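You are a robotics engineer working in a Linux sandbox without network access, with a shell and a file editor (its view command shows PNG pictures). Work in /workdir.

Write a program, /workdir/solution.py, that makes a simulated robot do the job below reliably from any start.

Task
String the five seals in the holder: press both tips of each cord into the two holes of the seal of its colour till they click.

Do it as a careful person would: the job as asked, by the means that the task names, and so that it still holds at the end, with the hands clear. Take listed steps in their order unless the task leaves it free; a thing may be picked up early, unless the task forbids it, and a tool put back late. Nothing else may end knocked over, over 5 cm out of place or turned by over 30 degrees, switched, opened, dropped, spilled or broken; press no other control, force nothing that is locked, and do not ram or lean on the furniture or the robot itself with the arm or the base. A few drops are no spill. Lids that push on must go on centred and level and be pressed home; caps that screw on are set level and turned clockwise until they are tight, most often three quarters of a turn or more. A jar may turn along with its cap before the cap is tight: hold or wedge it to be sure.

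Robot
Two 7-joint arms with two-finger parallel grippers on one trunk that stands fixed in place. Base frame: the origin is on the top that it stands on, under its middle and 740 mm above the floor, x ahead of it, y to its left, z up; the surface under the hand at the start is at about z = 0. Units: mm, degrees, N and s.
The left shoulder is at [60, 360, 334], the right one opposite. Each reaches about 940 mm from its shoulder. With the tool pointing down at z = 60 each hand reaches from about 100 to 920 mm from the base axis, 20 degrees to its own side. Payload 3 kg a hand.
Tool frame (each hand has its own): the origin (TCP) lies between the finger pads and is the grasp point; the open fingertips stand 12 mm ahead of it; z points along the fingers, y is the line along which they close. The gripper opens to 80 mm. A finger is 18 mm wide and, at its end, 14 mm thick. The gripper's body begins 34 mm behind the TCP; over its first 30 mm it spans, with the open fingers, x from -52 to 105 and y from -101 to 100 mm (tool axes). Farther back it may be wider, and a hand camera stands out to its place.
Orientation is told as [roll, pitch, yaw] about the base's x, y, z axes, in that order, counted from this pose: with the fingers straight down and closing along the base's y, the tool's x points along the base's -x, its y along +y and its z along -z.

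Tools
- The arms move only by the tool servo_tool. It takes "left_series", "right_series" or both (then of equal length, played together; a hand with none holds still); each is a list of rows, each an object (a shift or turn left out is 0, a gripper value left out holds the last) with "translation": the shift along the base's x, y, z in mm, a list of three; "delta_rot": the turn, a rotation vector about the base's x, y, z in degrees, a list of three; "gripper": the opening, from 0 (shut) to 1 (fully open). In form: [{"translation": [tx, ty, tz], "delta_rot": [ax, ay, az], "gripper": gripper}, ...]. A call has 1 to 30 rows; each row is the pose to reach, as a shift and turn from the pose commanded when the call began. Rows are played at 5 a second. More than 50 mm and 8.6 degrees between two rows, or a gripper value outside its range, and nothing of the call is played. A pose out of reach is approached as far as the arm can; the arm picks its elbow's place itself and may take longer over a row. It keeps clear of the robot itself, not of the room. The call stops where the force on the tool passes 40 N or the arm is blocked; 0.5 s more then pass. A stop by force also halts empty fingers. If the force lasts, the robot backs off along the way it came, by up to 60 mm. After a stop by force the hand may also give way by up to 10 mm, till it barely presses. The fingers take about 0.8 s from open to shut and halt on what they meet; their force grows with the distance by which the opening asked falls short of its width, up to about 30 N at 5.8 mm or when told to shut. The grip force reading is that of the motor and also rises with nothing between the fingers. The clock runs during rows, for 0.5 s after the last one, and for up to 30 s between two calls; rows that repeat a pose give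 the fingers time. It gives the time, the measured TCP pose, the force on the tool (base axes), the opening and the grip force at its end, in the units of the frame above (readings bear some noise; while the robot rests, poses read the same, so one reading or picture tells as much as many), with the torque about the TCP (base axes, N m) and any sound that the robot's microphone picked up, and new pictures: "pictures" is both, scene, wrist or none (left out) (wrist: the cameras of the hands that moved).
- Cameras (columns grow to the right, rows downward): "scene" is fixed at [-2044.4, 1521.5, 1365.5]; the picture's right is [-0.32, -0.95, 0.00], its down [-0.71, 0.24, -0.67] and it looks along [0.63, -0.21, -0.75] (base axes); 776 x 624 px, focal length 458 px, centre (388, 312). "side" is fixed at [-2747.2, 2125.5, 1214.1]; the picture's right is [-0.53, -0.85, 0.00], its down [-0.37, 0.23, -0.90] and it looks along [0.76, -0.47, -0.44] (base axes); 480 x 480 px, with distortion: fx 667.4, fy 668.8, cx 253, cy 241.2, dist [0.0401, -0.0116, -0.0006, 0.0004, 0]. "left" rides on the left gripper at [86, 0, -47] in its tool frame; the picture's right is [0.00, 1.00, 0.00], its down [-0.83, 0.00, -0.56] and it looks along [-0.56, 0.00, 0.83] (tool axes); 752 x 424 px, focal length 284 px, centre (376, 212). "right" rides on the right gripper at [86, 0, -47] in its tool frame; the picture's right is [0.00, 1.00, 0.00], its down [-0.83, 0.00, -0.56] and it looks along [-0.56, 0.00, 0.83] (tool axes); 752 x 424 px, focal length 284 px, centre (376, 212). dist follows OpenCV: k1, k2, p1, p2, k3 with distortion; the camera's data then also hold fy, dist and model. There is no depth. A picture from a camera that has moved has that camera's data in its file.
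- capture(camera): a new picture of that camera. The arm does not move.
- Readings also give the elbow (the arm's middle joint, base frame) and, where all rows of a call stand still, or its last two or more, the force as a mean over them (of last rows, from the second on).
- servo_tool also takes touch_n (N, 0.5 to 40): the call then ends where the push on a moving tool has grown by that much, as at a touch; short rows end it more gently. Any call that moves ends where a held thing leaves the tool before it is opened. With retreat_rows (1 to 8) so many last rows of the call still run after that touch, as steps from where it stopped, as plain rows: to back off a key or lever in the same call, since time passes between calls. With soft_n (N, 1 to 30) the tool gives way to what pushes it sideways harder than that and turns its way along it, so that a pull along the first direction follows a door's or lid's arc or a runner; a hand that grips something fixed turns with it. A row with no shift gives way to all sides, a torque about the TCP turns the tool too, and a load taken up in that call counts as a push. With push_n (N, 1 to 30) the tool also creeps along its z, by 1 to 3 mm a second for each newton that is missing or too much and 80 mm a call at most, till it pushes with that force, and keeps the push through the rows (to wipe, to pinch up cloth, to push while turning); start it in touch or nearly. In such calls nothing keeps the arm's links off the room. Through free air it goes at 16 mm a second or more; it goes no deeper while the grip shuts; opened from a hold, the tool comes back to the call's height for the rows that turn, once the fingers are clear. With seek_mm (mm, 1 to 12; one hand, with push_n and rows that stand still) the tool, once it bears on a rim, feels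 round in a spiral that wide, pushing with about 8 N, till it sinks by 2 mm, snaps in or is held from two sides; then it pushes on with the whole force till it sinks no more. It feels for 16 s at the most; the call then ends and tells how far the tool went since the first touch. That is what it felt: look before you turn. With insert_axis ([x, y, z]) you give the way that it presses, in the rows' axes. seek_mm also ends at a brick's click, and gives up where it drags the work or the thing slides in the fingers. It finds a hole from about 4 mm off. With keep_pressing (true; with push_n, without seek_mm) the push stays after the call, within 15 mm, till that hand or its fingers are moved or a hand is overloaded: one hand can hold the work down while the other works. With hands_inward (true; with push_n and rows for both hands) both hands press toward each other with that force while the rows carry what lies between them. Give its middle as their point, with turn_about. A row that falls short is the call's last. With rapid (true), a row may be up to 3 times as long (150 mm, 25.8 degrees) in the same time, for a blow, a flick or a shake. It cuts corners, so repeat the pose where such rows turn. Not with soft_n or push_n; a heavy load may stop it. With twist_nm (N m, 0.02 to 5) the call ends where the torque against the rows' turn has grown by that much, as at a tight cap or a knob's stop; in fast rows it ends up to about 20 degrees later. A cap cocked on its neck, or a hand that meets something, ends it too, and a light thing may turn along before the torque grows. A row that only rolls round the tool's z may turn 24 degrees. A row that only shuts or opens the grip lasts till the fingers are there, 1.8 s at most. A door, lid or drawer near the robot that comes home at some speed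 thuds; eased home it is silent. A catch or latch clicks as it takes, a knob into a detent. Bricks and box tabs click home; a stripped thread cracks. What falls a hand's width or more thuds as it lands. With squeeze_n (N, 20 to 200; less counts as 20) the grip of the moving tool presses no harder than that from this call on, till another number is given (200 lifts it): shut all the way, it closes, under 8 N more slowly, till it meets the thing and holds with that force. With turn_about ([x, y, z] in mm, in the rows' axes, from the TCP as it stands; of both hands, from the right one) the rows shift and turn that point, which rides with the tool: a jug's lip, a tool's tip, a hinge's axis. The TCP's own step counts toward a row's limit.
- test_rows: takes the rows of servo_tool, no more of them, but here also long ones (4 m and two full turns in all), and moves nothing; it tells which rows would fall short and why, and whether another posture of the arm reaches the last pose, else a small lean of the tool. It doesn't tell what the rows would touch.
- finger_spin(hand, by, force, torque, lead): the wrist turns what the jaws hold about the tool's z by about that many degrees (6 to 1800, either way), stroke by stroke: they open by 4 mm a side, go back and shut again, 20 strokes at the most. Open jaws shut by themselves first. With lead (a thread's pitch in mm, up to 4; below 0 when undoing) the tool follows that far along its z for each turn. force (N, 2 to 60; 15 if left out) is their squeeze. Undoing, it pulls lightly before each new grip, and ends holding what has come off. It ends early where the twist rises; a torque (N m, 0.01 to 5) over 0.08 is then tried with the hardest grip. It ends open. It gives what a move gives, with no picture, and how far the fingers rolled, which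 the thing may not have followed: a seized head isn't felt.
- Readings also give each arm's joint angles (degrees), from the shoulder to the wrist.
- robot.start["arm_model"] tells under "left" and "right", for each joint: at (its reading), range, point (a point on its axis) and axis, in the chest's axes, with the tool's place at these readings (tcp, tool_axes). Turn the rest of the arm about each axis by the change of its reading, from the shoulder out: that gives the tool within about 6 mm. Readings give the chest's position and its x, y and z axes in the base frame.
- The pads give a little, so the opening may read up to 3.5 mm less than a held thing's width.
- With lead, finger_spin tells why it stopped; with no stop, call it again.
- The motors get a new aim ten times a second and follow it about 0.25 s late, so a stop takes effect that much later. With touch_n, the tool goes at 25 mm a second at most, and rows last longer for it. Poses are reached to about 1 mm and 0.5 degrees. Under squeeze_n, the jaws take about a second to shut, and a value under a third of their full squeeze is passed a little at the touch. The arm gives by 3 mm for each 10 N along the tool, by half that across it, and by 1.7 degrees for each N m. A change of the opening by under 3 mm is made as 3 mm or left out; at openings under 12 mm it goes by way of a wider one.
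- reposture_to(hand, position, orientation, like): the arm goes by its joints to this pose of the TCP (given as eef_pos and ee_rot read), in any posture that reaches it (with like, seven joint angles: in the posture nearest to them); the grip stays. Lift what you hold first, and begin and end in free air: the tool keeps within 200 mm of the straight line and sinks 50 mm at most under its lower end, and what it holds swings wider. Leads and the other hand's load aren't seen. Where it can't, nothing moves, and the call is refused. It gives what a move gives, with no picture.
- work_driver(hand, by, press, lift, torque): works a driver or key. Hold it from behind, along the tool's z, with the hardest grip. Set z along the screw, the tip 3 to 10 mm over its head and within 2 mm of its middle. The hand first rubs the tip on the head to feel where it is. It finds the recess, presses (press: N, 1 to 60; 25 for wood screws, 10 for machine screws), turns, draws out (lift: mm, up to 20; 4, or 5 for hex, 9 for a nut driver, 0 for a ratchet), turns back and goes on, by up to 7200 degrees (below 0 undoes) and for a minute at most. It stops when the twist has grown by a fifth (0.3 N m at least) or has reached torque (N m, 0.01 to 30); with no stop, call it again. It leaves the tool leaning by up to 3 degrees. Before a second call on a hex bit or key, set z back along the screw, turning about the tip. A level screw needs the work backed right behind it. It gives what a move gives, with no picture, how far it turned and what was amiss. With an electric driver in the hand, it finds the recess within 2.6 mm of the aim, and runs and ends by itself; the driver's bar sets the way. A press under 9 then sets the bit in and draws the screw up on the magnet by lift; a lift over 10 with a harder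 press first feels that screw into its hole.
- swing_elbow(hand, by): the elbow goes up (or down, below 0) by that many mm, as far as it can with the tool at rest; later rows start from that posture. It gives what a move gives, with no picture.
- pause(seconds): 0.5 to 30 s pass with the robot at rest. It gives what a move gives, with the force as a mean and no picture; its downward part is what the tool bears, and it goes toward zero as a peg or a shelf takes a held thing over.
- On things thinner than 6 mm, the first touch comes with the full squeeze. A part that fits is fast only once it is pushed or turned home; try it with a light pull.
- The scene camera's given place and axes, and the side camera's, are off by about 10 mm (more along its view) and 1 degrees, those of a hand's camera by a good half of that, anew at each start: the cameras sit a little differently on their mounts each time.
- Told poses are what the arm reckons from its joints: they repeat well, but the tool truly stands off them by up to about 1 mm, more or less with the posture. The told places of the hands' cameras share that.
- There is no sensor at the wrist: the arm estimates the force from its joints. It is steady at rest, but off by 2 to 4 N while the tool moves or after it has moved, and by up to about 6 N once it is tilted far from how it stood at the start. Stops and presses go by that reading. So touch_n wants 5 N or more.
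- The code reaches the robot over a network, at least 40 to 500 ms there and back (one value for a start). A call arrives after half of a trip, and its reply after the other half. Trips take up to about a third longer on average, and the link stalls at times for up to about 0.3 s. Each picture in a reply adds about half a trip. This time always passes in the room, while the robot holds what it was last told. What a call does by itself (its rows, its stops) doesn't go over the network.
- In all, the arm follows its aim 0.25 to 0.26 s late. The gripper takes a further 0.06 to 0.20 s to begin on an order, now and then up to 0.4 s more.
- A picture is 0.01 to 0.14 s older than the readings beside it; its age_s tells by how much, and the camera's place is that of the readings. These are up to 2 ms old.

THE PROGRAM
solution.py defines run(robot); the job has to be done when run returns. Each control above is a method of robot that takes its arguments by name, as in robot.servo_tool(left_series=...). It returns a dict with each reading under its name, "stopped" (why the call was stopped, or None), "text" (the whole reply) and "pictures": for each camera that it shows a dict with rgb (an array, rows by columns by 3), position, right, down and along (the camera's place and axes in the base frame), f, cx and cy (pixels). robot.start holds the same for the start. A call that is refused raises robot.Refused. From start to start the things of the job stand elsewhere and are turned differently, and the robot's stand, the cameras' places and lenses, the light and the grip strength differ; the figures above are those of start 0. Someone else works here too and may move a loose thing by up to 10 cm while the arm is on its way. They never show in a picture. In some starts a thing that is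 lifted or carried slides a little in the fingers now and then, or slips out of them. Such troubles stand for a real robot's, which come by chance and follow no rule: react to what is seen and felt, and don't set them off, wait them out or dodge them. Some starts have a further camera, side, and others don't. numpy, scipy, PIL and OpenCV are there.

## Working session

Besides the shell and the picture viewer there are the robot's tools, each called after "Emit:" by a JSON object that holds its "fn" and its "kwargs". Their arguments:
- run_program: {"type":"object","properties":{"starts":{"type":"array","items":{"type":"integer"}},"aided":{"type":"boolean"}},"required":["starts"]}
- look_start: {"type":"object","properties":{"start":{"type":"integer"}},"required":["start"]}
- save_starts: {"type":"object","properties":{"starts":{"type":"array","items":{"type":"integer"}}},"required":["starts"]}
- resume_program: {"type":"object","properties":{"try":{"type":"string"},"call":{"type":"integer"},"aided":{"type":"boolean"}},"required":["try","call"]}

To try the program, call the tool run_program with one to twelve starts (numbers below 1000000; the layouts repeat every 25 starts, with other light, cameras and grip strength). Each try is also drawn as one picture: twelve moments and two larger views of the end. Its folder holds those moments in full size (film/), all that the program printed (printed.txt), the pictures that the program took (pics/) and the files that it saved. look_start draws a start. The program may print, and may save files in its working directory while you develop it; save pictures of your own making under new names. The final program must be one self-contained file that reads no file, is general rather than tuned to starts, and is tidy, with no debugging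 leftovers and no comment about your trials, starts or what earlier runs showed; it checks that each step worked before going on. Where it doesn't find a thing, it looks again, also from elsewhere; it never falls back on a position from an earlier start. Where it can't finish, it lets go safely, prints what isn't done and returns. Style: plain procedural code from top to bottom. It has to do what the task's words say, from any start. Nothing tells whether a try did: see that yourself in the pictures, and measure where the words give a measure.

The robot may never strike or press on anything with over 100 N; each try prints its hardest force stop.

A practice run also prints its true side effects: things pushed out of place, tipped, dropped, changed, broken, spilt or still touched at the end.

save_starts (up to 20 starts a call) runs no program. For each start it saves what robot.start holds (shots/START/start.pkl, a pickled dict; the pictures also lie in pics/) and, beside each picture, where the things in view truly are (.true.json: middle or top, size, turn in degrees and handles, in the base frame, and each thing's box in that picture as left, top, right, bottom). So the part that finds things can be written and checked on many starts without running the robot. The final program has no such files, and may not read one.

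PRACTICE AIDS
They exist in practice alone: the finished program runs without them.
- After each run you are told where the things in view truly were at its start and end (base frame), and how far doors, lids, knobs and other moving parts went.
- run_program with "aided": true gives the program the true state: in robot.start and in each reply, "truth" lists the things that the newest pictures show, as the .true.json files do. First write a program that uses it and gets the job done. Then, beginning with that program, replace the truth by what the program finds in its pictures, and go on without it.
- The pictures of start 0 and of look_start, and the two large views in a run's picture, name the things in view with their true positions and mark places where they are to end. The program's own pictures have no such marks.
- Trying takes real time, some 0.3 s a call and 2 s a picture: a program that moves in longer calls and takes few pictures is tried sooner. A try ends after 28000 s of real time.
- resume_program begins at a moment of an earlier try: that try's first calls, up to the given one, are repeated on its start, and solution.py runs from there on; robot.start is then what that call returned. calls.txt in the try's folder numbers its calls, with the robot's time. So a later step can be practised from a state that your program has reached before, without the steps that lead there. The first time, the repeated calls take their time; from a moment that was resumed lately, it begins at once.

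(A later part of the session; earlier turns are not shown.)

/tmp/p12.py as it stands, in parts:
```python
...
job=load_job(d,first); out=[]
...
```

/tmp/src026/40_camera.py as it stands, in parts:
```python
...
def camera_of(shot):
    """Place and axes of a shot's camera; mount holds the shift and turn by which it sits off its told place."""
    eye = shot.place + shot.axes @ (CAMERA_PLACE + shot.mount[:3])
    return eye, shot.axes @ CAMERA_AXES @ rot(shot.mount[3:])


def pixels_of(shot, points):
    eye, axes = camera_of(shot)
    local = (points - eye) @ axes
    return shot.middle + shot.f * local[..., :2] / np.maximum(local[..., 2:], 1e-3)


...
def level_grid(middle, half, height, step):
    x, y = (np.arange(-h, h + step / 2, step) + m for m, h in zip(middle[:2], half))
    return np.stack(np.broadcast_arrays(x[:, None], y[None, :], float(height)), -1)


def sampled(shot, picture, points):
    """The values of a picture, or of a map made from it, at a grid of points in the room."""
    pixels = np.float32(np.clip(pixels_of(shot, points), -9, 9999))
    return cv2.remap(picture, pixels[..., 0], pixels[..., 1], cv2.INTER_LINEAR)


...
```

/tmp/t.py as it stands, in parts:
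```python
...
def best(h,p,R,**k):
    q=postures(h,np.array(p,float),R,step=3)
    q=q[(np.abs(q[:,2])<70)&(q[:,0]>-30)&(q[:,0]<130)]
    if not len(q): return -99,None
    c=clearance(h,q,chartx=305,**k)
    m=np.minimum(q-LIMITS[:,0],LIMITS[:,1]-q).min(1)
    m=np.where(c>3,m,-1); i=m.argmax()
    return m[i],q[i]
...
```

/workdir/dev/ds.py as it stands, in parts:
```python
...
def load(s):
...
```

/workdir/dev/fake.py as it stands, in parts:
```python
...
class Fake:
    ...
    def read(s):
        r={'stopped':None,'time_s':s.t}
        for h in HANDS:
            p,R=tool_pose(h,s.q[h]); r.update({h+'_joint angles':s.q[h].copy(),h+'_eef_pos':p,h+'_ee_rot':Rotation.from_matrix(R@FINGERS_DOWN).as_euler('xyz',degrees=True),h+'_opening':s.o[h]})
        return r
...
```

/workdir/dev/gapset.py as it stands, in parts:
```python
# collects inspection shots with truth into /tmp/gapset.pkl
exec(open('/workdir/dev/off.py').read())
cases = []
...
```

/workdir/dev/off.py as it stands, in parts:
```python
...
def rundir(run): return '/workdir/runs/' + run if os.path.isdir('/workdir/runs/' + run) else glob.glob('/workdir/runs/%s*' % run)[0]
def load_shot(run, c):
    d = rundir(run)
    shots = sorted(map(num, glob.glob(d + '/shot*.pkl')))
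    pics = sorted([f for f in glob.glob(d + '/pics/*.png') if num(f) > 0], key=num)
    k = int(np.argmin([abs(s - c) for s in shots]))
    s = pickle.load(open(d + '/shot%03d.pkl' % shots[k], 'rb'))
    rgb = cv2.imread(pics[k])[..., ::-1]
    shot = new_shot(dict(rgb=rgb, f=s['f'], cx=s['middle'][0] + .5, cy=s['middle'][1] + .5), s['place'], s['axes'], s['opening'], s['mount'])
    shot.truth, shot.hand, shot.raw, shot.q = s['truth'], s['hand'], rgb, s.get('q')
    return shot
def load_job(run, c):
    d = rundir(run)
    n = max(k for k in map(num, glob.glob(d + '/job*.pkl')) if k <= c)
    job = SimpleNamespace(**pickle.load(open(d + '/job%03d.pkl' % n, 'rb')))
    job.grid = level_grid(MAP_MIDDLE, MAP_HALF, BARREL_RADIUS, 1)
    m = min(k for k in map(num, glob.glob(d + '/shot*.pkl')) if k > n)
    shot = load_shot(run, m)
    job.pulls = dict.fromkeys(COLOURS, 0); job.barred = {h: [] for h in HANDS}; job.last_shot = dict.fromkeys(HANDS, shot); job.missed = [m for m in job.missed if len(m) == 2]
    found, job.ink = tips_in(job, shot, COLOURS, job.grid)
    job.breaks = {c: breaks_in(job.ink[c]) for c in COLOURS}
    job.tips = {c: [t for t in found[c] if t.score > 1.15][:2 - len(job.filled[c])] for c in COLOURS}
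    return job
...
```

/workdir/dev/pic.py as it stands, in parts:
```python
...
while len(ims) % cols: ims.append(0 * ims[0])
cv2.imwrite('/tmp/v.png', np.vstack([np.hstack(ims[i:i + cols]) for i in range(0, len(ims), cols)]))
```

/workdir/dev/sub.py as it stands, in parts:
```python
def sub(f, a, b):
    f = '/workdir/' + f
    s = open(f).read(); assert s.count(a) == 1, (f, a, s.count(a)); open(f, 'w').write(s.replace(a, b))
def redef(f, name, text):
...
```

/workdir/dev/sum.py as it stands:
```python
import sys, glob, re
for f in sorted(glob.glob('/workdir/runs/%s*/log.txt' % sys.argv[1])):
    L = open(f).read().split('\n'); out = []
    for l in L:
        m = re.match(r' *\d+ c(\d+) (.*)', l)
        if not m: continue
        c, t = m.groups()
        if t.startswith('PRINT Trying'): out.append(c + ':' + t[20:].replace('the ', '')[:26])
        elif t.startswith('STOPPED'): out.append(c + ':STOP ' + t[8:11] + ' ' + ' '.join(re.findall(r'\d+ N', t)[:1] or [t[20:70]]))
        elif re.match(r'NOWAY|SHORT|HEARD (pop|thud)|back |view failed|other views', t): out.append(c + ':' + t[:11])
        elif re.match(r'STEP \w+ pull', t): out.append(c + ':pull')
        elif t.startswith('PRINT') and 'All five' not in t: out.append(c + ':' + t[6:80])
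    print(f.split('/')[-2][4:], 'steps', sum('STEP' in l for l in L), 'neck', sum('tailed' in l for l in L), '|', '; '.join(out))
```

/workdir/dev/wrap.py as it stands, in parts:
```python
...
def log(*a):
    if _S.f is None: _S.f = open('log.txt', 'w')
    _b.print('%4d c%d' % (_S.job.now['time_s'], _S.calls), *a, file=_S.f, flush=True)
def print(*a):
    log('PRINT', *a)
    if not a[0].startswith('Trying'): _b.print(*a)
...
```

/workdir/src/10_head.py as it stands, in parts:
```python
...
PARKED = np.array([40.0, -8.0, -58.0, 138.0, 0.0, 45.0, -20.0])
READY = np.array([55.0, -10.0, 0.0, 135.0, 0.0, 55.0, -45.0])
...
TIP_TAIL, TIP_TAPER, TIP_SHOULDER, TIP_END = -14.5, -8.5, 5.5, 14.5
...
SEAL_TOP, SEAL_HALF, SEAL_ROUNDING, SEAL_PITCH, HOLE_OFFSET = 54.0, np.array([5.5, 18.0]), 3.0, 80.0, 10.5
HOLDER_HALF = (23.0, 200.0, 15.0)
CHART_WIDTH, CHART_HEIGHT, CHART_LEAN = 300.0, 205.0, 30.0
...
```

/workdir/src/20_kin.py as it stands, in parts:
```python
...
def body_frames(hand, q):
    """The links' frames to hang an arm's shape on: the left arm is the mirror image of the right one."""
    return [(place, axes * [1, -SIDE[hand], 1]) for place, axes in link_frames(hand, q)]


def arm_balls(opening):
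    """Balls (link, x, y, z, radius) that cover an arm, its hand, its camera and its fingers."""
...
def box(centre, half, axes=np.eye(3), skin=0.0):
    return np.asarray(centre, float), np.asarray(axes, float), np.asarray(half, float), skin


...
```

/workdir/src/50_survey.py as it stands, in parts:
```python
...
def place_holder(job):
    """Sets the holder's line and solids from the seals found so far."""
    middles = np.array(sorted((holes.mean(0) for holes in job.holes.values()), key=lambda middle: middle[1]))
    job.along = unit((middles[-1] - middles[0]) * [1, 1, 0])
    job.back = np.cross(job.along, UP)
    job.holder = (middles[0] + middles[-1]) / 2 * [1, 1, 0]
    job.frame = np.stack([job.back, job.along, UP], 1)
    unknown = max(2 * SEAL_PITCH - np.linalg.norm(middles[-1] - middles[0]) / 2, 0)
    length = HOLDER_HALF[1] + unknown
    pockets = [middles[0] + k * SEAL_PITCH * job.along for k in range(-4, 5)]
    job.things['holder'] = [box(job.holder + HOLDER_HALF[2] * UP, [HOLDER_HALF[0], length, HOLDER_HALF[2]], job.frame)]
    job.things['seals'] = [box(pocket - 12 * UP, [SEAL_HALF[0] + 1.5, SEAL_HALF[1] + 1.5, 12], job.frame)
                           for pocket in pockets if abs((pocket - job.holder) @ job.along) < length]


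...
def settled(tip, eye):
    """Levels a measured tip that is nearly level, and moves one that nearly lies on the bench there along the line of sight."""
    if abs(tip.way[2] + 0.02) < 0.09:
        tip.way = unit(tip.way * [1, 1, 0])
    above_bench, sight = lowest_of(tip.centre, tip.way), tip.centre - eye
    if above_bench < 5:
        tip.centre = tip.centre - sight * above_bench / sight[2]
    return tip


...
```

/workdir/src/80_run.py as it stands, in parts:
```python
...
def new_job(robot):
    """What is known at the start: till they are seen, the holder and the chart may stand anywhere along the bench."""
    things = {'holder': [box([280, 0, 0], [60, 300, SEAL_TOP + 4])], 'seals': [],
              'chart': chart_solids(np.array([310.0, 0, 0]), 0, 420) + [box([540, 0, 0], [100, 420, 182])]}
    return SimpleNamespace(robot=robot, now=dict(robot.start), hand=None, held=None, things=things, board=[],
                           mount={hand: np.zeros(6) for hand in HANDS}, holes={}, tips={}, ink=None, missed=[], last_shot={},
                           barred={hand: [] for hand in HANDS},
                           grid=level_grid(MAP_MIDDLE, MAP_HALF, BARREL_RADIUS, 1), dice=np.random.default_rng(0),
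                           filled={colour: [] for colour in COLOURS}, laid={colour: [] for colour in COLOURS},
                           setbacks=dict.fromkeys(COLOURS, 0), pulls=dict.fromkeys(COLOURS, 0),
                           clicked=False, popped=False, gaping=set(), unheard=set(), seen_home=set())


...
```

```bash
cd /workdir && python3 dev/sum.py 028 | cut -c1-420; grep "STEP\|PRINT\|STOP\|survey\|sideways\|pinch\|lay \|HEARD\|drawn\| top \| open " runs/028_start547/log.txt | sed -n '/STEP white/,$p' | cut -c1-200 | head -42
```

```text
start500 steps 26 neck 0 | 
start502 steps 35 neck 2 | 224:other views; 1334:a white tip is not home.; 1380:STOP ser topped in row 1 (left hand): the held thing left t
start506 steps 26 neck 1 | 163:white tip sits badly in fi
start513 steps 29 neck 0 | 633:gold tip cannot be taken a
start514 steps 22 neck 0 | 
start515 steps 23 neck 0 | 81:SHORT row 3; 81:hand fell short of its aim
start516 steps 23 neck 0 | 
start518 steps 28 neck 0 | 479:STOP ser topped in row 4 (right hand): the held thing left ; 479:hand fell short of its aim
start522 steps 21 neck 0 | 
start523 steps 26 neck 0 | 368:NOWAY right; 368:arm finds no way to its ne; 368:NOWAY right
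start524 steps 24 neck 0 | 733:NOWAY left ; 733:arm finds no way to its ne
start547 steps 31 neck 2 | 283:a white tip is not in its ; 363:white tip did not find its; 705:other views; 723:white tip is not where it ; 1199:pull; 1204:STOP rep  stopped (right hand): the arm was blocked (forear; 1204:view failed; 1230:STOP ser 50 N; 1235:HEARD thud,; 1251:pull; 1280:something lies under finge; 1287:pull; 1315:something lies under finge; 1323:pull; 1355:something lies under finge; 1363:pull; 1388
  60 c34 STEP white move right [209.   28.5   4. ] (20, 0, 0) 2.2
  89 c46 lay [ 132.  -180.8    4. ] -180 0.0 270.0 False
 107 c56 top 269
 121 c63 open oo oo oo oo oo
 121 c63 survey 0 wh(130,-184,180)(184,-39,80)
 121 c63 STEP white move right [ 130. -184.    4.] (40, 0, 0) 7.7
 146 c76 lay [ 145.  -210.8    4. ] -180 0.0 270.0 False
 160 c85 top 263
 170 c91 open oo oo oo oo oo
 170 c91 survey 0 wh(144,-210,180)(139,-118,-90)
 170 c91 STEP white move right [ 139. -118.    4.] (20, 0, 0) 3.3
 200 c107 lay [ 106.  -180.8    4. ] -155 0.0 0.0 False
 229 c122 open oo oo oo oo oo
 229 c122 survey 0 wh(145,-210,180)(102,-181,-149)
 229 c122 STEP white press right [ 102.4 -181.5    4. ] (45, 0, 0) 0
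 391 c246 drawn 48
 402 c252 open oo oo oo oo Xo
 402 c252 survey 0 wh(166,-228,-130)
 456 c283 PRINT Trying again: a white tip is not in its hole.
 464 c287 open oo oo oo oo oo
 464 c287 survey 0 wh(165,-227,-130)(277,-166,110)
 464 c287 STEP white press right [ 165.7 -227.5    4. ] (45, 0, 0) 0
 563 c363 PRINT Trying again: the white tip did not find its hole.
 563 c363 lay [ 131.2 -179.2    4. ] -180 0.0 0 False
 591 c378 open oo oo oo oo oo
 591 c378 survey 0 re(154,-52,29)(132,-18,40) go(134,179,29)(114,213,29) bl(123,-147,0)(118,-105,0) gr(182,160,0)(180,118,-10) wh(132,-180,180)(279,-169,119)
 591 c378 STEP blue move right [ 123. -147.    4.] (0, 0, 0) 3.5
 620 c391 lay [131.8  49.5   4. ] -180 0.2 270.0 False
 638 c401 top 267
 648 c407 open oo oo oo oo oo
 648 c407 survey 0 bl(129,50,180)(157,-75,-120)
 648 c407 STEP blue move right [157.5 -75.3   4. ] (-15, 180, 45) 6.9
 674 c420 lay [118.8  89.5   4. ] -180 0.0 0.0 False
 696 c432 open oo oo oo oo oo
 696 c432 survey 0 bl(130,50,180)(120,93,180)
 696 c432 STEP blue press right [120.  93.   4.] (45, 0, 0) 0
 751 c471 HEARD snap
 761 c476 drawn 66
 772 c482 open oo oo -o oo oo
 772 c482 survey 0 bl(129,50,180)
 772 c482 STEP blue press right [129.  50.   4.] (45, 0, 0) 0
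 827 c522 HEARD snap
```

```bash
cd /workdir && head -4 runs/028_start547/log.txt | cut -c1-200; awk '{c=substr($2,2)+0} (c>=123 && c<=246)||(c>=288&&c<=363)' runs/028_start547/log.txt | cut -c1-230; grep "STOPPED" runs/028_start547/log.txt | cut -c1-330
```

```text
  25 c15 mount left [-8.  -0.3  6.5  0.  -0.4 -0. ] [0.1 0.3] [5, 3, 5, 2]
  55 c31 mount right [ 7.   5.2 -7.2 -0.5 -0.4 -0.3] [0.1 0.3] [5, 4, 5, 2]
  55 c31 chart (array([361.9,  50. ,  -0. ]), -13.0)
  60 c34 open oo oo oo oo oo
 232 c123 views [ 72.4 -19.4   0. ] [21.7 12.5  0. ] [80.1 21.9] 21
 232 c123 detour 1 [40.0, -1.0, 7.0, 132.0, 25.0, 75.0, 35.0] [53.0, 10.0, -7.0, 160.0, 15.0, 55.0, 2.0]
 241 c130 fit [ 103.5 -180.9    4.9] -152 7 T-me [ 0.5 -0.1 -0.9] yaw 115.0 tilt 90
 253 c138 gripped -0.2 [ 0.2  0.4 -0.2] 6.6  3.6:0 2.5:0 1.6:1 1.6:5
 256 c141 held 0.25 0.5 brass 1.00 T-me [ 0.3 -0.2 -0.4] yaw 117.0 tilt 90
 256 c141 press 0 124 30
 271 c150 held 1.0 -0.25 brass 1.00 T-me [ 1.4 -1.3  0.4] yaw 12.0 tilt 6
 275 c153 holes [ 271.  -130.7   54.1] 0.0 [[271.0, -130.0, 31.0]]
 275 c153 above 0 0 [ 271.  -141.2   54.1] T-me [ 1.2 -1.2  0.5] yaw 12.0 tilt 6
 282 c158 probe 1  4.2:2 3.4:4 3.3:7 3.0:15
 286 c162 holes [ 271.  -130.7   54.1] 0.4 [[271.0, -130.0, 31.0]]
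 286 c162 above -1.8 0 [ 271.3 -141.    54.1] T-me [ 1.  -1.7  0.7] yaw 12.0 tilt 8
 292 c167 probe -3  4.4:-0 3.2:2 3.0:7 3.0:11
 295 c171 holes [ 271.  -130.7   54.1] 0.2 [[271.0, -130.0, 31.0]]
 295 c171 above 1.8 0 [ 271.2 -141.1   54.1] T-me [ 1.2 -1.6  1. ] yaw 12.0 tilt 10
 302 c176 probe -3  4.1:-0 3.0:-1 2.8:7 2.8:12
 306 c180 holes [ 271.  -130.7   54.1] 0.2 [[271.0, -130.0, 31.0]]
 306 c180 above -3.6 0 [ 271.2 -141.1   54.1] T-me [ 1.1 -1.6  0.5] yaw 12.0 tilt 12
 314 c187 probe -2  4.0:-1 2.1:2 1.8:5 0.7:8 0.1:11 -0.4:16
 321 c193 pushed False d[0.1 0.1] f[0. 0.]  5.5:19 4.1:20 3.0:21 1.6:20 0.3:20 0.2:28
 343 c209 tail -30 -12 [-1.1  0.6  0.2]  11.5:0 9.6:0 9.0:3 7.2:2 5.6:3 4.7:2 3.6:4 T-me [ 1.9 -5.4  5.4] yaw 17.0 tilt 16 0.0
 352 c217 tailed False d[0.2 0.6] f[1. 8.]  4.1:3 3.7:12 3.3:15 3.3:20 3.2:25 3.0:33 T-me [ 1.9 -5.4  4.4] yaw 15.0 tilt 17 0.0
 373 c233 tail -30 0 [-0.5 -0.3  0.6]  11.1:1 9.3:2 8.1:0 6.5:1 5.3:2 4.3:2 4.0:6 T-me [ 1.9 -6.4  5.4] yaw 13.0 tilt 19 0.0
 382 c241 tailed False d[-1.2 -1.4] f[0. 0.]  4.2:5 3.5:10 3.0:13 2.4:18 1.9:21 -4.9:1 T-me [  3.9 -10.4   5.4] yaw 12.0 tilt 41 0.0
 391 c246 drawn 48
 467 c288 views [ 38.3 -32.1   0. ] [16.1 19.2  0. ] [20.5 21.9] 19
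 477 c295 fit [ 166.9 -227.1    4.1] -127 4 T-me [ 0.1  0.1 -0.1] yaw -40.0 tilt 90
 490 c304 gripped -0.4 [ 0.4  0.5 -0.3] 6.8  3.7:2 2.9:1 1.6:0 1.4:4 1.4:9
 493 c307 held -0.25 -0.25 brass 1.00 T-me [0.4 0.8 0.2] yaw -36.0 tilt 90
 493 c307 press 0 132 30
 509 c316 held 1.75 0.5 brass 1.00 T-me [-0.5  0.2  0.2] yaw -161.0 tilt 0
 512 c319 holes [ 270.1 -129.1   54.1] -0.2 [[271.0, -130.0, 31.0]]
 512 c319 above 0 0 [ 270.  -139.8   54.1] T-me [-0.3  0.7  0.3] yaw -161.0 tilt 1
 519 c324 probe 2  4.4:-1 3.4:4 3.3:8 3.1:15
 523 c328 holes [ 270.1 -129.1   54.1] 0.0 [[271.0, -130.0, 31.0]]
 523 c328 above -1.8 0 [ 270.1 -139.6   54.1] T-me [-0.7 -0.   1. ] yaw -161.0 tilt 2
 529 c333 probe -2  4.2:-2 3.2:3 3.0:6 3.0:15
 533 c337 holes [ 270.1 -129.1   54.1] 0.0 [[271.0, -130.0, 31.0]]
 533 c337 above 1.8 0 [ 270.1 -139.6   54.1] T-me [ 0.  -0.2  0.9] yaw -161.0 tilt 1
 539 c342 probe -2  3.8:-0 3.3:2 3.1:8 3.1:12
 543 c346 holes [ 270.1 -129.1   54.1] -0.8 [[271.0, -131.0, 31.0]]
 543 c346 above -3.6 0 [ 269.6 -140.2   54.1] T-me [-0.7  0.7  1.2] yaw -161.0 tilt 2
 549 c351 probe -2  3.7:-0 3.1:2 3.1:8 2.9:14
 553 c355 holes [ 270.1 -129.1   54.1] -0.6 [[271.0, -130.0, 31.0]]
 553 c355 above 3.6 0 [ 269.7 -140.    54.1] T-me [-0.2  0.8  0.7] yaw -161.0 tilt 3
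 561 c361 probe 0  4.7:1 3.7:4 3.2:7 2.8:10 2.5:17
 563 c363 PRINT Trying again: the white tip did not find its hole.
 563 c363 lay [ 131.2 -179.2    4. ] -180 0.0 0 False
1927 c1204 STOPPED reposture_to stopped (right hand): the arm was blocked (forearm on something outside); the commanded po [92.6, -63.0, -59.4, 160.8, -46.1, 72.2, -134.2] [306.5, -169.6, 251.6] [2.1, 1.7, 2.0] [-0.46, 0.13, 0.14] se is now the measured one
1983 c1230 STOPPED servo_tool stopped in row 1 (right hand): the force on the tool passed its limit at 50 N (the reading [124.2, 30.6, -64.0, 161.8, 82.8, 27.6, -106.2] [298.7, -168.2, 44.3] [2.4, 1.3, 0.6] [-0.4, 0.05, 0.0] s are from after the stop); the commanded pose is now the measured one
```

```bash
cd /workdir; cat > /tmp/p22.py <<'EOF'
exec(open('/workdir/dev/off.py').read())
run=sys.argv[1]; col=sys.argv[2]; ims=[]
for c in map(int,sys.argv[3:]):
    s=load_shot(run,c); job=load_job(run,c); h=s.held
    m=pixels_of(s,job.holes[col].mean(0)); x0,y0=int(m[0])-62,int(m[1])-70
    im=cv2.resize(np.ascontiguousarray(s.raw[y0:y0+124,x0:x0+124,::-1]),None,fx=3,fy=3,interpolation=cv2.INTER_CUBIC)
    P=lambda p: tuple(np.int32((pixels_of(s,p)-[x0,y0]+.5)*3))
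    for p in job.holes[col]: cv2.circle(im,P(p),2,(0,0,255),-1)
    if h: cv2.circle(im,P(s.place+s.axes@(h.centre+TIP_END*h.way)),2,(0,255,0),-1)
    cv2.putText(im,str(c),(3,16),0,0.5,(0,255,255),1); ims.append(im)
while len(ims)%4: ims.append(ims[0]*0)
cv2.imwrite('/tmp/v.png',np.vstack([np.hstack(ims[i:i+4]) for i in range(0,len(ims),4)]))
EOF
python3 /tmp/p22.py 028_start547 white 153 162 171 180 319 328 337 346; sed -n '/^def bench_solids/,/^def chart/p;/^def arm_balls/,/^def box/p' src/20_kin.py
```

```text
def arm_balls(opening):
    """Balls (link, x, y, z, radius) that cover an arm, its hand, its camera and its fingers."""
    finger = opening / 2 + 7
    balls = [(1, 0, 80, 0, 60), (1, 0, 30, 70, 60), (1, 0, 0, 160, 60),
             (2, -82, 0, -85, 60), (2, 0, 55, 0, 58), (3, 0, -55, 0, 58), (3, 0, 0, 0, 58), (3, -82, 0, 75, 60),
             (4, 0, 0, -235, 62), (4, 0, 45, -180, 52), (4, 0, 80, -130, 38), (4, 0, 90, -90, 36),
             (4, 0, 95, -50, 38), (4, 0, 45, 0, 52), (4, 0, 82, 0, 52),
             (5, 0, 0, 0, 52), (5, -45, 0, -5, 50), (5, -85, 0, 10, 50), (5, -86, 0, -38, 50), (5, -88, 0, 60, 48),
             (6, 0, -50, -132, 28), (6, 18, -62, -122, 22), (6, -18, -62, -122, 22), (6, 0, 65, -118, 12), (6, 0, 93, -112, 14),
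             (6, 0, 0, -95, 33), (6, 26, 0, -120, 22), (6, -26, 0, -120, 22),
             (6, 91, 0, -59, 22), (6, 65, 0, -78, 12), (6, 45, 0, -85, 12)]
    balls += [(6, 0, y, z, 22) for y in (-83, -55, -28, 0, 28, 55, 83) for z in (-85, -52)]
    balls += [(6, -41, y, z, 15) for y in (-8, 8) for z in (-56, -76)]
    balls += [(6, 0, s * (finger + y), z, r) for s in (1, -1) for y, z, r in ((0, 2, 12), (8, -20, 14))]
    return np.array(balls, float)


def box(centre, half, axes=np.eye(3), skin=0.0):
def bench_solids():
    """The bench top, the walls, and the room left for the stores at the back of the bench."""
    return [box([300, 0, -100], [2000, 2000, 100]), box([740, 0, 500], [100, 2000, 1000]),
            box([300, -880, 500], [2000, 100, 1000]),
            box([545, 600, 0], [105, 230, 110]), box([545, -600, 0], [100, 240, 175])]


def chart_solids(foot, azimuth, half_width):Traceback (most recent call last):
  File "/tmp/p22.py", line 4, in <module>
    s=load_shot(run,c); job=load_job(run,c); h=s.held
                                               ^^^^^^
AttributeError: 'types.SimpleNamespace' object has no attribute 'held'
```

```bash
cd /workdir && sed -i "s/^    return shot$/    shot.held = s.get('held')\n    return shot/" dev/off.py && python3 /tmp/p22.py 028_start547 white 153 162 171 180 319 328 337 346; cat > /tmp/p23.py <<'EOF'
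exec(open('/workdir/dev/off.py').read())
q=np.array([[92.6, -63.0, -59.4, 160.8, -46.1, 72.2, -134.2]]); fr=body_frames('right',q); B=arm_balls(15)
for b in B[B[:,0]<6]: print(int(b[0]),(fr[int(b[0])][0][0]+fr[int(b[0])][1][0]@b[1:4]).round(),b[4],end='; ')
EOF
python3 /tmp/p23.py; grep -rl "wallx" runs/*/printed.txt runs/*/*.txt 2>/dev/null | head; sed -n '/^def base_solids/,/^def bench/p' src/20_kin.py
```

```text
1 [ -20. -364.  334.] 60.0; 1 [  33. -424.  366.] 60.0; 1 [  66. -502.  407.] 60.0; 2 [  70. -565.  439.] 60.0; 2 [ 114. -599.  557.] 58.0; 3 [ 172. -639.  473.] 58.0; 3 [ 143. -619.  515.] 58.0; 3 [ 228. -552.  541.] 60.0; 4 [ 246. -484.  521.] 62.0; 4 [ 216. -420.  511.] 52.0; 4 [ 195. -364.  501.] 38.0; 4 [ 195. -324.  491.] 36.0; 4 [ 200. -285.  480.] 38.0; 4 [ 260. -253.  460.] 52.0; 4 [ 225. -242.  465.] 52.0; 5 [ 303. -265.  455.] 52.0; 5 [ 316. -222.  461.] 50.0; 5 [ 326. -183.  447.] 50.0; 5 [ 331. -185.  495.] 50.0; 5 [ 322. -178.  398.] 48.0; def base_solids(hand, spare=0):
    x, y, z = shoulder(hand)
    return [rod([x, y, 0], [x, y, 70], 102), rod([x, y, 0], [x, y, z], 62 + spare), box([x - 70, y, 60], [85, 98, 60])]


def mast_solids():
    return [rod([0, 0, 100], [-160, 0, 900], 30), rod([0, 0, -10], [0, 0, 20], 54), box([-14, 0, 96], [86, 25, 6])]


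def bench_solids():
```

View /tmp/v.png

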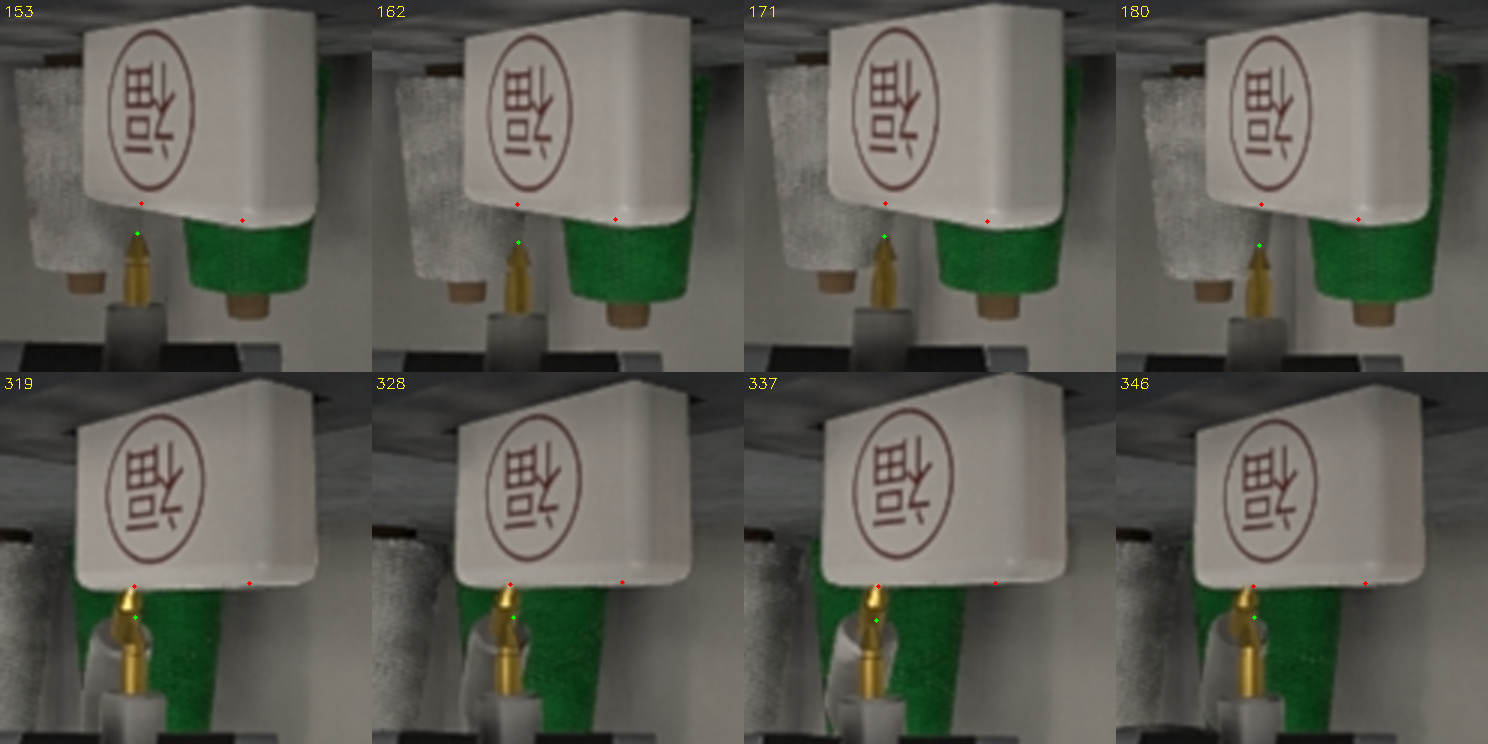

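View /workdir/runs/028_start547/pics/000_scene.png

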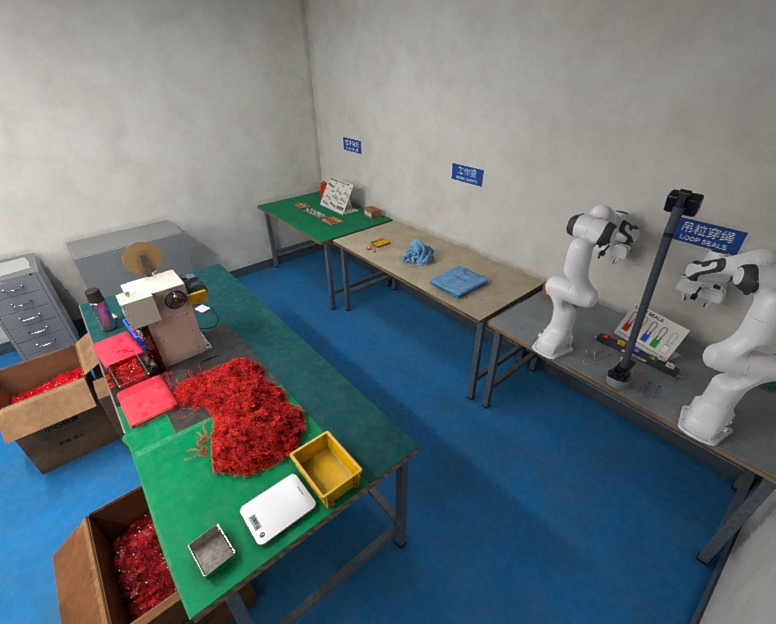

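```bash
cd /workdir && cat > /tmp/p24.py <<'EOF'
import json,glob,re
import numpy as np
from collections import Counter
c=json.load(open('/workdir/runs/028_start547/pics/000_scene.json'))
def floor(u,v,z=-740):
    d=np.array(c['along'])+np.array(c['right'])*(u-c['cx'])/c['f']+np.array(c['down'])*(v-c['cy'])/c['f']; p=np.array(c['position'])
    return (p+d*(z-p[2])/d[2]).round()
print(c['position'],floor(690,623),floor(775,512))
print([(r[-3:],round(json.load(open(r+'/pics/000_scene.json'))['position'][1])) for r in sorted(glob.glob('/workdir/runs/028*'))])
rows=[]
for f in sorted(glob.glob('/workdir/runs/02[2378]*/log.txt')):
    for blk in open(f).read().split(' STEP ')[1:]:
        w=blk.split()
        m=re.search(r'fit \[([^\]]*)\] (-?\d+) (-?\d+) T-me \[([^\]]*)\] yaw \S+ tilt (\d+)',blk)
        if w[1]=='press' and m and ' above ' in blk:
            ab=re.findall(r'above (\S+) .*tilt (\d+)',blk)
            if ab: rows.append((f[-11:-8],w[0],int(m[3]),int(m[5])-90,float(m[1].split()[2]),len(ab),int(ab[0][1]),int(ab[-1][1]),'pushed True' in blk))
print(len(rows),Counter(r[5] for r in rows))
for c in 'red gold blue green white'.split():
    e=[r[2]-r[3] for r in rows if r[1]==c]; print(c,round(np.mean(e),1),round(np.std(e),1),min(e),max(e))
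print('truth pitch',sorted(Counter(r[3] for r in rows).items()))
print('tilt at first probe',sorted(Counter(r[6] for r in rows).items()))
for r in rows:
    if not -7<r[2]<4 or r[5]>2 or not r[8] or abs(r[3])>4: print(*r,end='; ')
EOF
python3 /tmp/p24.py
```

```text
[-1761.6, -356.8, 1363.8] [-337. -706. -740.] [ 567. -816. -740.]
[('500', 1844), ('502', 1514), ('506', -170), ('513', -503), ('514', -23), ('515', 6), ('516', -566), ('518', -461), ('522', -437), ('523', -82), ('524', -411), ('547', -357)]
481 Counter({1: 477, 2: 2, 4: 1, 5: 1})
red -0.4 1.2 -4 2
gold -0.9 1.8 -11 2
blue -0.9 1.5 -9 2
green 0.2 1.1 -3 2
white -0.6 2.2 -7 7
truth pitch [(-11, 1), (-7, 1), (-5, 2), (-4, 1), (-3, 1), (-2, 1), (-1, 2), (0, 472)]
tilt at first probe [(0, 203), (1, 256), (2, 10), (3, 2), (4, 2), (5, 1), (6, 2), (7, 1), (8, 2), (10, 1), (11, 1)]
126 blue 1 0 3.6 2 1 2 False; 135 white -8 -7 5.0 1 2 2 True; 137 white 4 0 3.5 1 4 4 True; 146 blue -8 0 4.1 1 8 8 True; 146 blue -9 0 5.0 1 10 10 True; 157 white -7 0 7.3 1 8 8 True; 158 red -5 -5 4.5 1 6 6 False; 167 white 4 0 3.3 1 4 4 True; 173 green -4 -5 4.7 1 0 0 True; 227 white 7 0 3.9 1 7 7 True; 237 red 0 0 3.4 1 1 1 False; 238 gold -7 -4 5.4 1 3 3 True; 247 white 4 0 3.7 1 5 5 True; 249 red -9 -11 4.8 1 2 2 True; 506 blue -3 0 4.1 1 0 0 False; 523 gold -11 0 5.7 1 11 11 True; 547 white 7 0 4.9 4 6 12 False; 547 white 4 0 4.1 5 1 3 False; 
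```

```bash
cd /workdir && cat > /tmp/p25.py <<'EOF'
exec(open('/workdir/dev/off.py').read())
ims=[]
for run,hy in (('028_start502',-70),('028_start547',30),('028_start523',80)):
    pt=np.array([450,hy-700,0.]); best=[]
    for n in sorted(map(num,glob.glob(rundir(run)+'/shot*.pkl'))):
        s=SimpleNamespace(**pickle.load(open(rundir(run)+'/shot%03d.pkl'%n,'rb')))
        px=pixels_of(s,np.array([pt,pt+[200,200,0],pt-[200,0,0]])); e=camera_of(s)[0]
        best.append(((( px>10)&(px<[742,414])).all(1).sum()+e[2]/np.linalg.norm(e-pt),n))
    s=load_shot(run,max(best)[1]); g=level_grid(np.array([450.,-600]),(350,300),0,1.5)
    im=np.uint8(np.clip(sampled(s,s.rgb,g)*100,0,255))[...,::-1].copy()
    for y in range(-900,-300,100): cv2.line(im,(int((y+900)/1.5),0),(int((y+900)/1.5),466),(0,255,255)); cv2.putText(im,str(y),(int((y+900)/1.5),12),0,0.4,(0,255,255))
    cv2.line(im,(0,360),(400,360),(0,0,255)); ims.append(im)
cv2.imwrite('/tmp/v.png',np.hstack(ims))
EOF
python3 /tmp/p25.py
```

```text
(no output)
```

View /tmp/v.png

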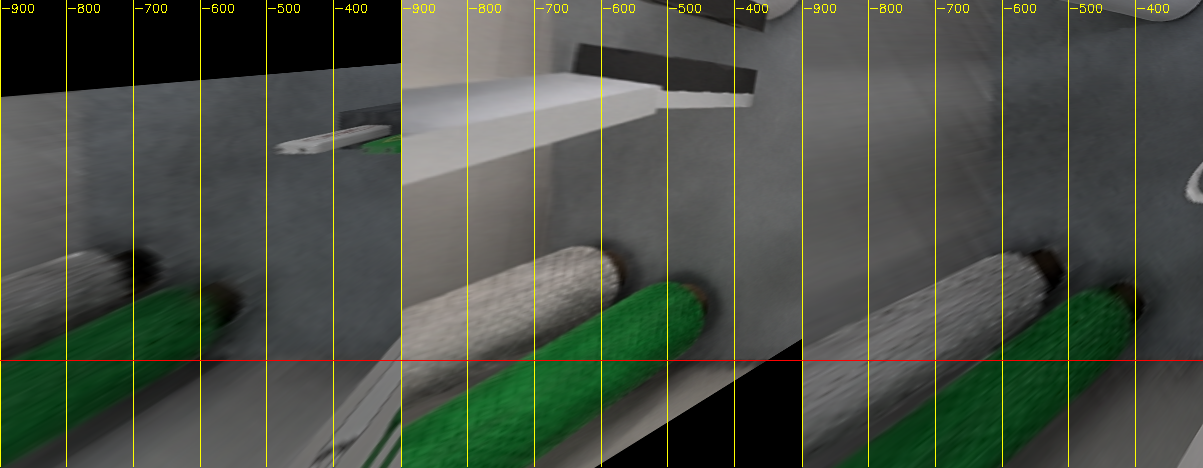

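```bash
cd /workdir && cat > /tmp/e4.py <<'EOF'
exec(open('/workdir/dev/sub.py').read())
redef('src/20_kin.py','bench_solids','''
def bench_solids():
    """The bench top, the wall behind it, and the room left for the stores at the back of the bench."""
    return [box([300, 0, -100], [2000, 2000, 100]), box([740, 0, 500], [100, 2000, 1000]),
            box([545, 600, 0], [105, 230, 110]), box([545, -600, 0], [100, 240, 175])]


def end_wall_solids(holder_y):
    """The wall at the bench's right end; the robot's stand shifts along the bench, the holder does not."""
    return [box([300, holder_y - HOLDER_TO_WALL - 300, 500], [2000, 300, 1000])]
''')
sub('src/10_head.py','HOLDER_HALF = (23.0, 200.0, 15.0)','HOLDER_HALF, HOLDER_TO_WALL = (23.0, 200.0, 15.0), 700.0')
sub('src/50_survey.py','''    job.things['holder'] = [box(''','''    job.things['wall'] = end_wall_solids(job.holder[1] + unknown)
    job.things['holder'] = [box(''')
sub('src/80_run.py',"""'seals': [],
""","""'seals': [], 'wall': end_wall_solids(90),
""")
sub('src/50_survey.py','if abs(tip.way[2] + 0.02) < 0.09:','if -0.11 < tip.way[2] < 0.2:')
sub('dev/off.py','''    job.grid =''','''    job.popped = False; place_holder(job)
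    job.grid =''')
EOF
python3 /tmp/e4.py; dev/build.sh; cat /tmp/p12.py; cat > /tmp/p26.py <<'EOF'
exec(open('/workdir/dev/off.py').read())
B=arm_balls(15)
def ymin(q):
    fr=body_frames('right',np.array([q],float))
    return min((fr[int(b[0])][0][0]+fr[int(b[0])][1][0]@b[1:4])[1]-b[4] for b in B)
print('parked',ymin(PARKED),'ready',ymin(READY))
for d in sorted(glob.glob('/workdir/runs/02[78]*')):
    S=[pickle.load(open(f,'rb')) for f in sorted(glob.glob(d+'/shot*.pkl'),key=num)]
    hy=pickle.load(open(glob.glob(d+'/job*.pkl')[0],'rb'))['holder'][1]
    Y=[ymin(s['q']) for s in S if s['hand']=='right']
    print(d[-3:],round(hy),round(min(Y[:4])),round(min(Y)-hy+700),end='; ')
st=pickle.load(open('/workdir/dev/starts.pkl','rb'))
st=st.values() if isinstance(st,dict) else st
print(sorted(round(ymin(s['right_joint angles'])) for s in st)[:5])
EOF
python3 /tmp/p26.py
```

```text
1981 solution.py
exec(open('/workdir/dev/off.py').read())
def log(*a): pass
d=sys.argv[1]
first=min(map(num,glob.glob(rundir(d)+'/job*.pkl')))
job=load_job(d,first); out=[]
for c in COLOURS:
    tip = SimpleNamespace(colour=c, centre=BARREL_RADIUS * UP, way=heading(0))
    held = in_hand(tip, *grip_pose(tip, PRESS_GRIP))
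    for o in COLOURS: job.filled[o]=[0,1] if o!=c else []
    s=c[:2]+':'
    for n in range(2):
        P=[p for p in (plan_press(job,h,held) for h in HANDS) if p]
        s+='/'.join('%s%d'%(p.hand[0],p.merit) for p in P) or 'NONE'
        if not P: break
        job.filled[c].append(max(P,key=lambda p:p.merit+8*(p.hand=='right')).hole); s+=','
    s+='v%d'%len(low_views(job,c)); out.append(s)
print(int(d.split('start')[1])%25,' '.join(out))
parked -611.4745348724248 ready -452.4550703539396
227 -70 -484 237; 230 30 -467 155; 232 -70 -484 254; 237 30 -464 155; 238 30 -466 204; 239 -70 -485 248; 243 30 -466 168; 245 29 -466 155; 246 30 -471 91; 247 30 -466 188; 248 80 -464 104; 249 30 -467 114; 500 29 -464 170; 502 -70 -485 258; 506 -21 -476 240; 513 30 -467 148; 514 -70 -486 261; 515 30 -464 184; 516 -70 -485 248; 518 30 -465 148; 522 30 -469 148; 523 80 -464 104; 524 30 -466 162; 547 29 -466 -2; [-652, -647, -563, -553, -519]
```

```bash
cd /workdir && for r in 028_start523 028_start547 028_start524 028_start506 028_start502; do python3 /tmp/p12.py $r; done; for x in "502 1290 1400" "506 150 165" "518 455 500" "515 60 100"; do set -- $x; echo == $1; awk -v a=$2 -v b=$3 '{c=substr($2,2)+0} c>=a && c<=b' runs/028_start$1/log.txt | grep -v "views\| open \|gaps [rgb]" | cut -c1-190; done; grep -A3 "pushed False" runs/028_start50[26]/log.txt -h | cut -c1-190
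```

```text
23 re:r35/l44,r16/l44,v41 go:r33/l34,r35/l35,v36 bl:r33/l34,r34/l35,v29 gr:r27/l25,r33/l33,v37 wh:r25/l37,r22/l32,v13
22 re:r45/l45,r44/l44,v21 go:r32/l34,r34/l33,v20 bl:r32/l32,r32/l33,v29 gr:r23/l25,r22/l14,v20 wh:r16/l14,r16/l12,v11
24 re:r45/l45,r44/l45,v38 go:r32/l34,r34/l33,v32 bl:r33/l33,r34/l35,v32 gr:r31/l30,r33/l32,v22 wh:r16/l14,r20/l17,v11
6 re:r46/l48,r46/l46,v20 go:r33/l33,r33/l34,v26 bl:r33/l33,r33/l32,v32 gr:r32/l33,r33/l34,v21 wh:r46/l46,r44/l45,v31
2 re:r40/l24,r27/l20,v15 go:r33/l33,r35/l35,v41 bl:r34/l33,r35/l34,v37 gr:r34/l33,r35/l35,v48 wh:r44/l38,r44/l28,v40
== 502
1840 c1316 gaps white left 42 133 2 [([0.33, 0.43], '[-1.5  0.2  4.4'), ([0.45, 0.41], '[-0.5  0.4  0.4')]
1850 c1325 gaps white left 22 133 4 [([0.38, 0.5], '[-1.5  0.2  4.4'), ([0.46, 0.42], '[-0.5  0.4  0.4')]
1860 c1334 gaps white left 0 133 6 [([0.41, 0.51], '[-1.5  0.2  4.4'), ([0.51, 0.44], '[-0.5  0.4  0.4')]
1860 c1334 PRINT Trying again: a white tip is not home.
1880 c1351 tail 0 0 [ 0.4 -0.   4.2]  11.2:1 9.9:1 8.5:1 8.4:4 8.2:5 8.2:9 T-me [0.5 1.2 4.4] yaw 141.0 tilt 3 0.2
1893 c1366 tailed False d[ 0.2 -0.6] f[-4. -1.]  8.2:8 8.3:11 8.2:13 8.2:14 8.1:17 7.9:18 5.0:18 4.4:19 4.0:21 4.0:23 3.9:27 3.9:29 3.9:33 T-me [0.5 0.2 0.4] yaw 141.0 tilt 0 0.2
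1906 c1380 STOPPED servo_tool stopped in row 1 (left hand): the held thing left the tool; the commanded pose is now the  [67.4, 32.4, 2.6, 111.9, -2.5, 35.9, -18.3] [271.4, -220.4, 86.2] [-1
1910 c1383 tail 0 0 [ 0.  -0.2  0.2]  10.4:0 8.4:0 7.4:-0 6.0:-1 4.4:-1 4.1:2 4.0:3 1.8:6 T-me [-0.5  0.2  0.4] yaw 142.0 tilt 0 0.0
1921 c1396 tailed False d[ 0.6 -0.3] f[-3.  3.]  4.1:1 4.1:6 4.0:7 4.0:11 3.9:13 3.9:17 3.9:19 3.8:22 3.7:24 3.7:28 3.7:31 T-me [-0.5  0.2  0.4] yaw 142.0 tilt 1 0.0
== 506
 279 c151 fit [206.7 -50.9   4.9] 9 1 T-me [ 1.3 -0.1 -0.9] yaw -80.0 tilt 90
 291 c160 gripped -0.4 [-0.5  0.4 -0.3] 6.7  3.4:-1 2.4:-1 1.4:0 1.4:3 1.4:6
 294 c163 held 1.0 0.0 brass 0.49 T-me [-0.1  0.1  0.5] yaw -82.0 tilt 90
 294 c163 PRINT Trying again: the white tip sits badly in the fingers.
 294 c163 lay [ 132.1 -170.9    4. ] -180 0.0 0 False
== 518
 839 c460 top 351
 851 c466 survey 0 re(118,158,-170)(176,101,-109)
 851 c466 STEP red move right [118.1 159.    4. ] (40, 0, 0) 3.9
 865 c474 fit [118.2 159.6   4.8] -177 -9 T-me [-0.2  0.4  0.2] yaw -110.0 tilt 80
 872 c478 gripped 1.5 [0.4 1.6 1.5] 6.8 
 872 c479 STOPPED servo_tool stopped in row 4 (right hand): the held thing left the tool; the commanded pose is now the [55.6, 32.8, 18.4, 120.7, 36.8, 49.7, 39.6] [120.7, 158.2, 58.2] [-0.2
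 874 c479 PRINT Trying again: the hand fell short of its aim.
 880 c484 survey 0 re(119,145,-140)(177,101,-109)
 880 c484 STEP red move right [119.2 145.8   4. ] (-15, 180, 0) 5.5
 898 c492 fit [119.2 147.1   4.5] -142 0 T-me [-1.2 -1.1 -0.5] yaw -61.0 tilt 87
 906 c496 gripped 1.5 [-0.4  0.8  1.9] 6.6 
 907 c497 lay [132.5 220.    4. ] 155 0.0 0.0 False
== 515
  96 c63 survey 0 wh(127,-90,180)(195,37,140)
  96 c63 STEP white move right [195.2  37.2   4. ] (0, 0, 25) 6.3
 108 c71 fit [196.7  36.5   4.7] 136 -2 T-me [-0.7  0.5 -0.7] yaw 47.0 tilt 90
 114 c75 gripped 1.0 [ 0.3 -0.3  0.9] 6.6 
 116 c76 lay [ 144.4 -190.1    4. ] -130 0.2 0.0 False
 118 c77 REFUSED reposture_to it found no way there; nothing right [44.0, 1.0, 32.0, 167.0, 40.0, 5.0, 32.0] [27.0, 7.0, 60.0, 168.0, 93.0, -13.0, -42.0]
 124 c81 SHORT row 3 (row 3: the arm would meet the robot's body; short by 11.0 mm and 0.0 degrees)
 125 c81 PRINT Trying again: the hand fell short of its aim.
 125 c81 lay [105.6 -90.1   4. ] 180 0.0 0 False
 150 c96 detour 1 [102.0, 19.0, -32.0, 149.0, -145.0, -18.0, -141.0] [122.0, -4.0, -74.0, 132.0, 22.0, 73.0, 38.0]
 799 c485 pushed False d[-0.1  0.4] f[-3.  2.]  6.4:17 6.2:20 5.4:22 3.4:19 1.2:19 -0.0:19
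 817 c498 tail 0 0 [-0.1  0.   4.6]  11.0:-2 9.1:-1 8.5:-0 8.3:3 T-me [ 0.5 -0.3  4.4] yaw 156.0 tilt 2 1.3
 825 c506 HEARD snap
 828 c508 tailed True d[-0.3  0.1] f[-2.  5.]  8.6:2 8.5:4 8.4:7 8.3:11 8.2:13 8.0:18 5.5:15 4.1:16 T-me [ 0.5 -0.3  0.4] yaw 156.0 tilt 2 1.3
```

```bash
cd /workdir && grep -A14 "STEP white press" runs/028_start502/log.txt | grep -v "views\| open \|survey\|holes" | cut -c1-190; grep -c "HEARD snap" runs/028_start502/log.txt
```

```text
1651 c1157 STEP white press left [ 118. -160.    4.] (45, 0, 0) 0
1660 c1164 fit [ 118.2 -161.1    3.2] -178 -1 T-me [-0.2  0.1  0.8] yaw 90.0 tilt 90
1670 c1173 gripped -0.4 [ 0.2 -0.2 -0.3] 6.6  3.8:2 2.6:1 1.6:0 1.5:2 1.4:5
1673 c1176 held 0.0 0.0 brass 1.00 T-me [0.4 0.1 0.3] yaw 92.0 tilt 90
1673 c1176 press 1 -33 39
1685 c1185 held 0.0 -0.25 brass 1.00 T-me [ 0.2 -0.3  0.3] yaw -56.0 tilt 0
1688 c1188 above 0 0 [ 271.9 -219.5   54.1] T-me [ 0.2 -0.5  0.1] yaw -56.0 tilt 0
1695 c1196 probe -2  3.6:-1 3.2:1 2.3:4 1.9:5 1.4:6 1.1:9 0.2:13
1698 c1201 HEARD snap
1699 c1201 pushed True d[ 0.1 -0.1] f[-2. -2.]  6.6:14 5.7:16 5.3:18 4.1:19 2.1:17
1708 c1206 drawn 43
1716 c1212 STEP white press left [ 130.7 -230.5    4. ] (45, 0, 0) 0
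1723 c1218 fit [ 132.1 -230.1    4.1] -153 -1 T-me [-0.1 -0.9 -0.1] yaw 115.0 tilt 90
1733 c1227 gripped -0.3 [ 0.2 -0.2 -0.3] 6.6  3.3:1 2.5:-0 1.5:1 1.5:3 1.5:7
1736 c1230 held 0.25 0.0 brass 0.94 T-me [-0.1 -0.2 -0. ] yaw 116.0 tilt 90
1736 c1230 press 0 -33 30
1748 c1239 held -0.5 -0.25 brass 1.00 T-me [-0.6  0.3  0.3] yaw -55.0 tilt 0
1751 c1242 above 0 0 [ 271.5 -241.4   54.1] T-me [-0.3 -0.5 -0.2] yaw -55.0 tilt 0
1758 c1250 probe -1  4.2:-1 3.6:2 2.6:4 2.0:6 1.2:9 1.0:9 0.6:13
1763 c1256 HEARD snap
1764 c1256 pushed True d[-0.3  0.1] f[2. 2.]  6.6:13 6.0:18 5.6:19 4.3:19 3.4:19 1.4:17
1771 c1261 drawn 27
10
```

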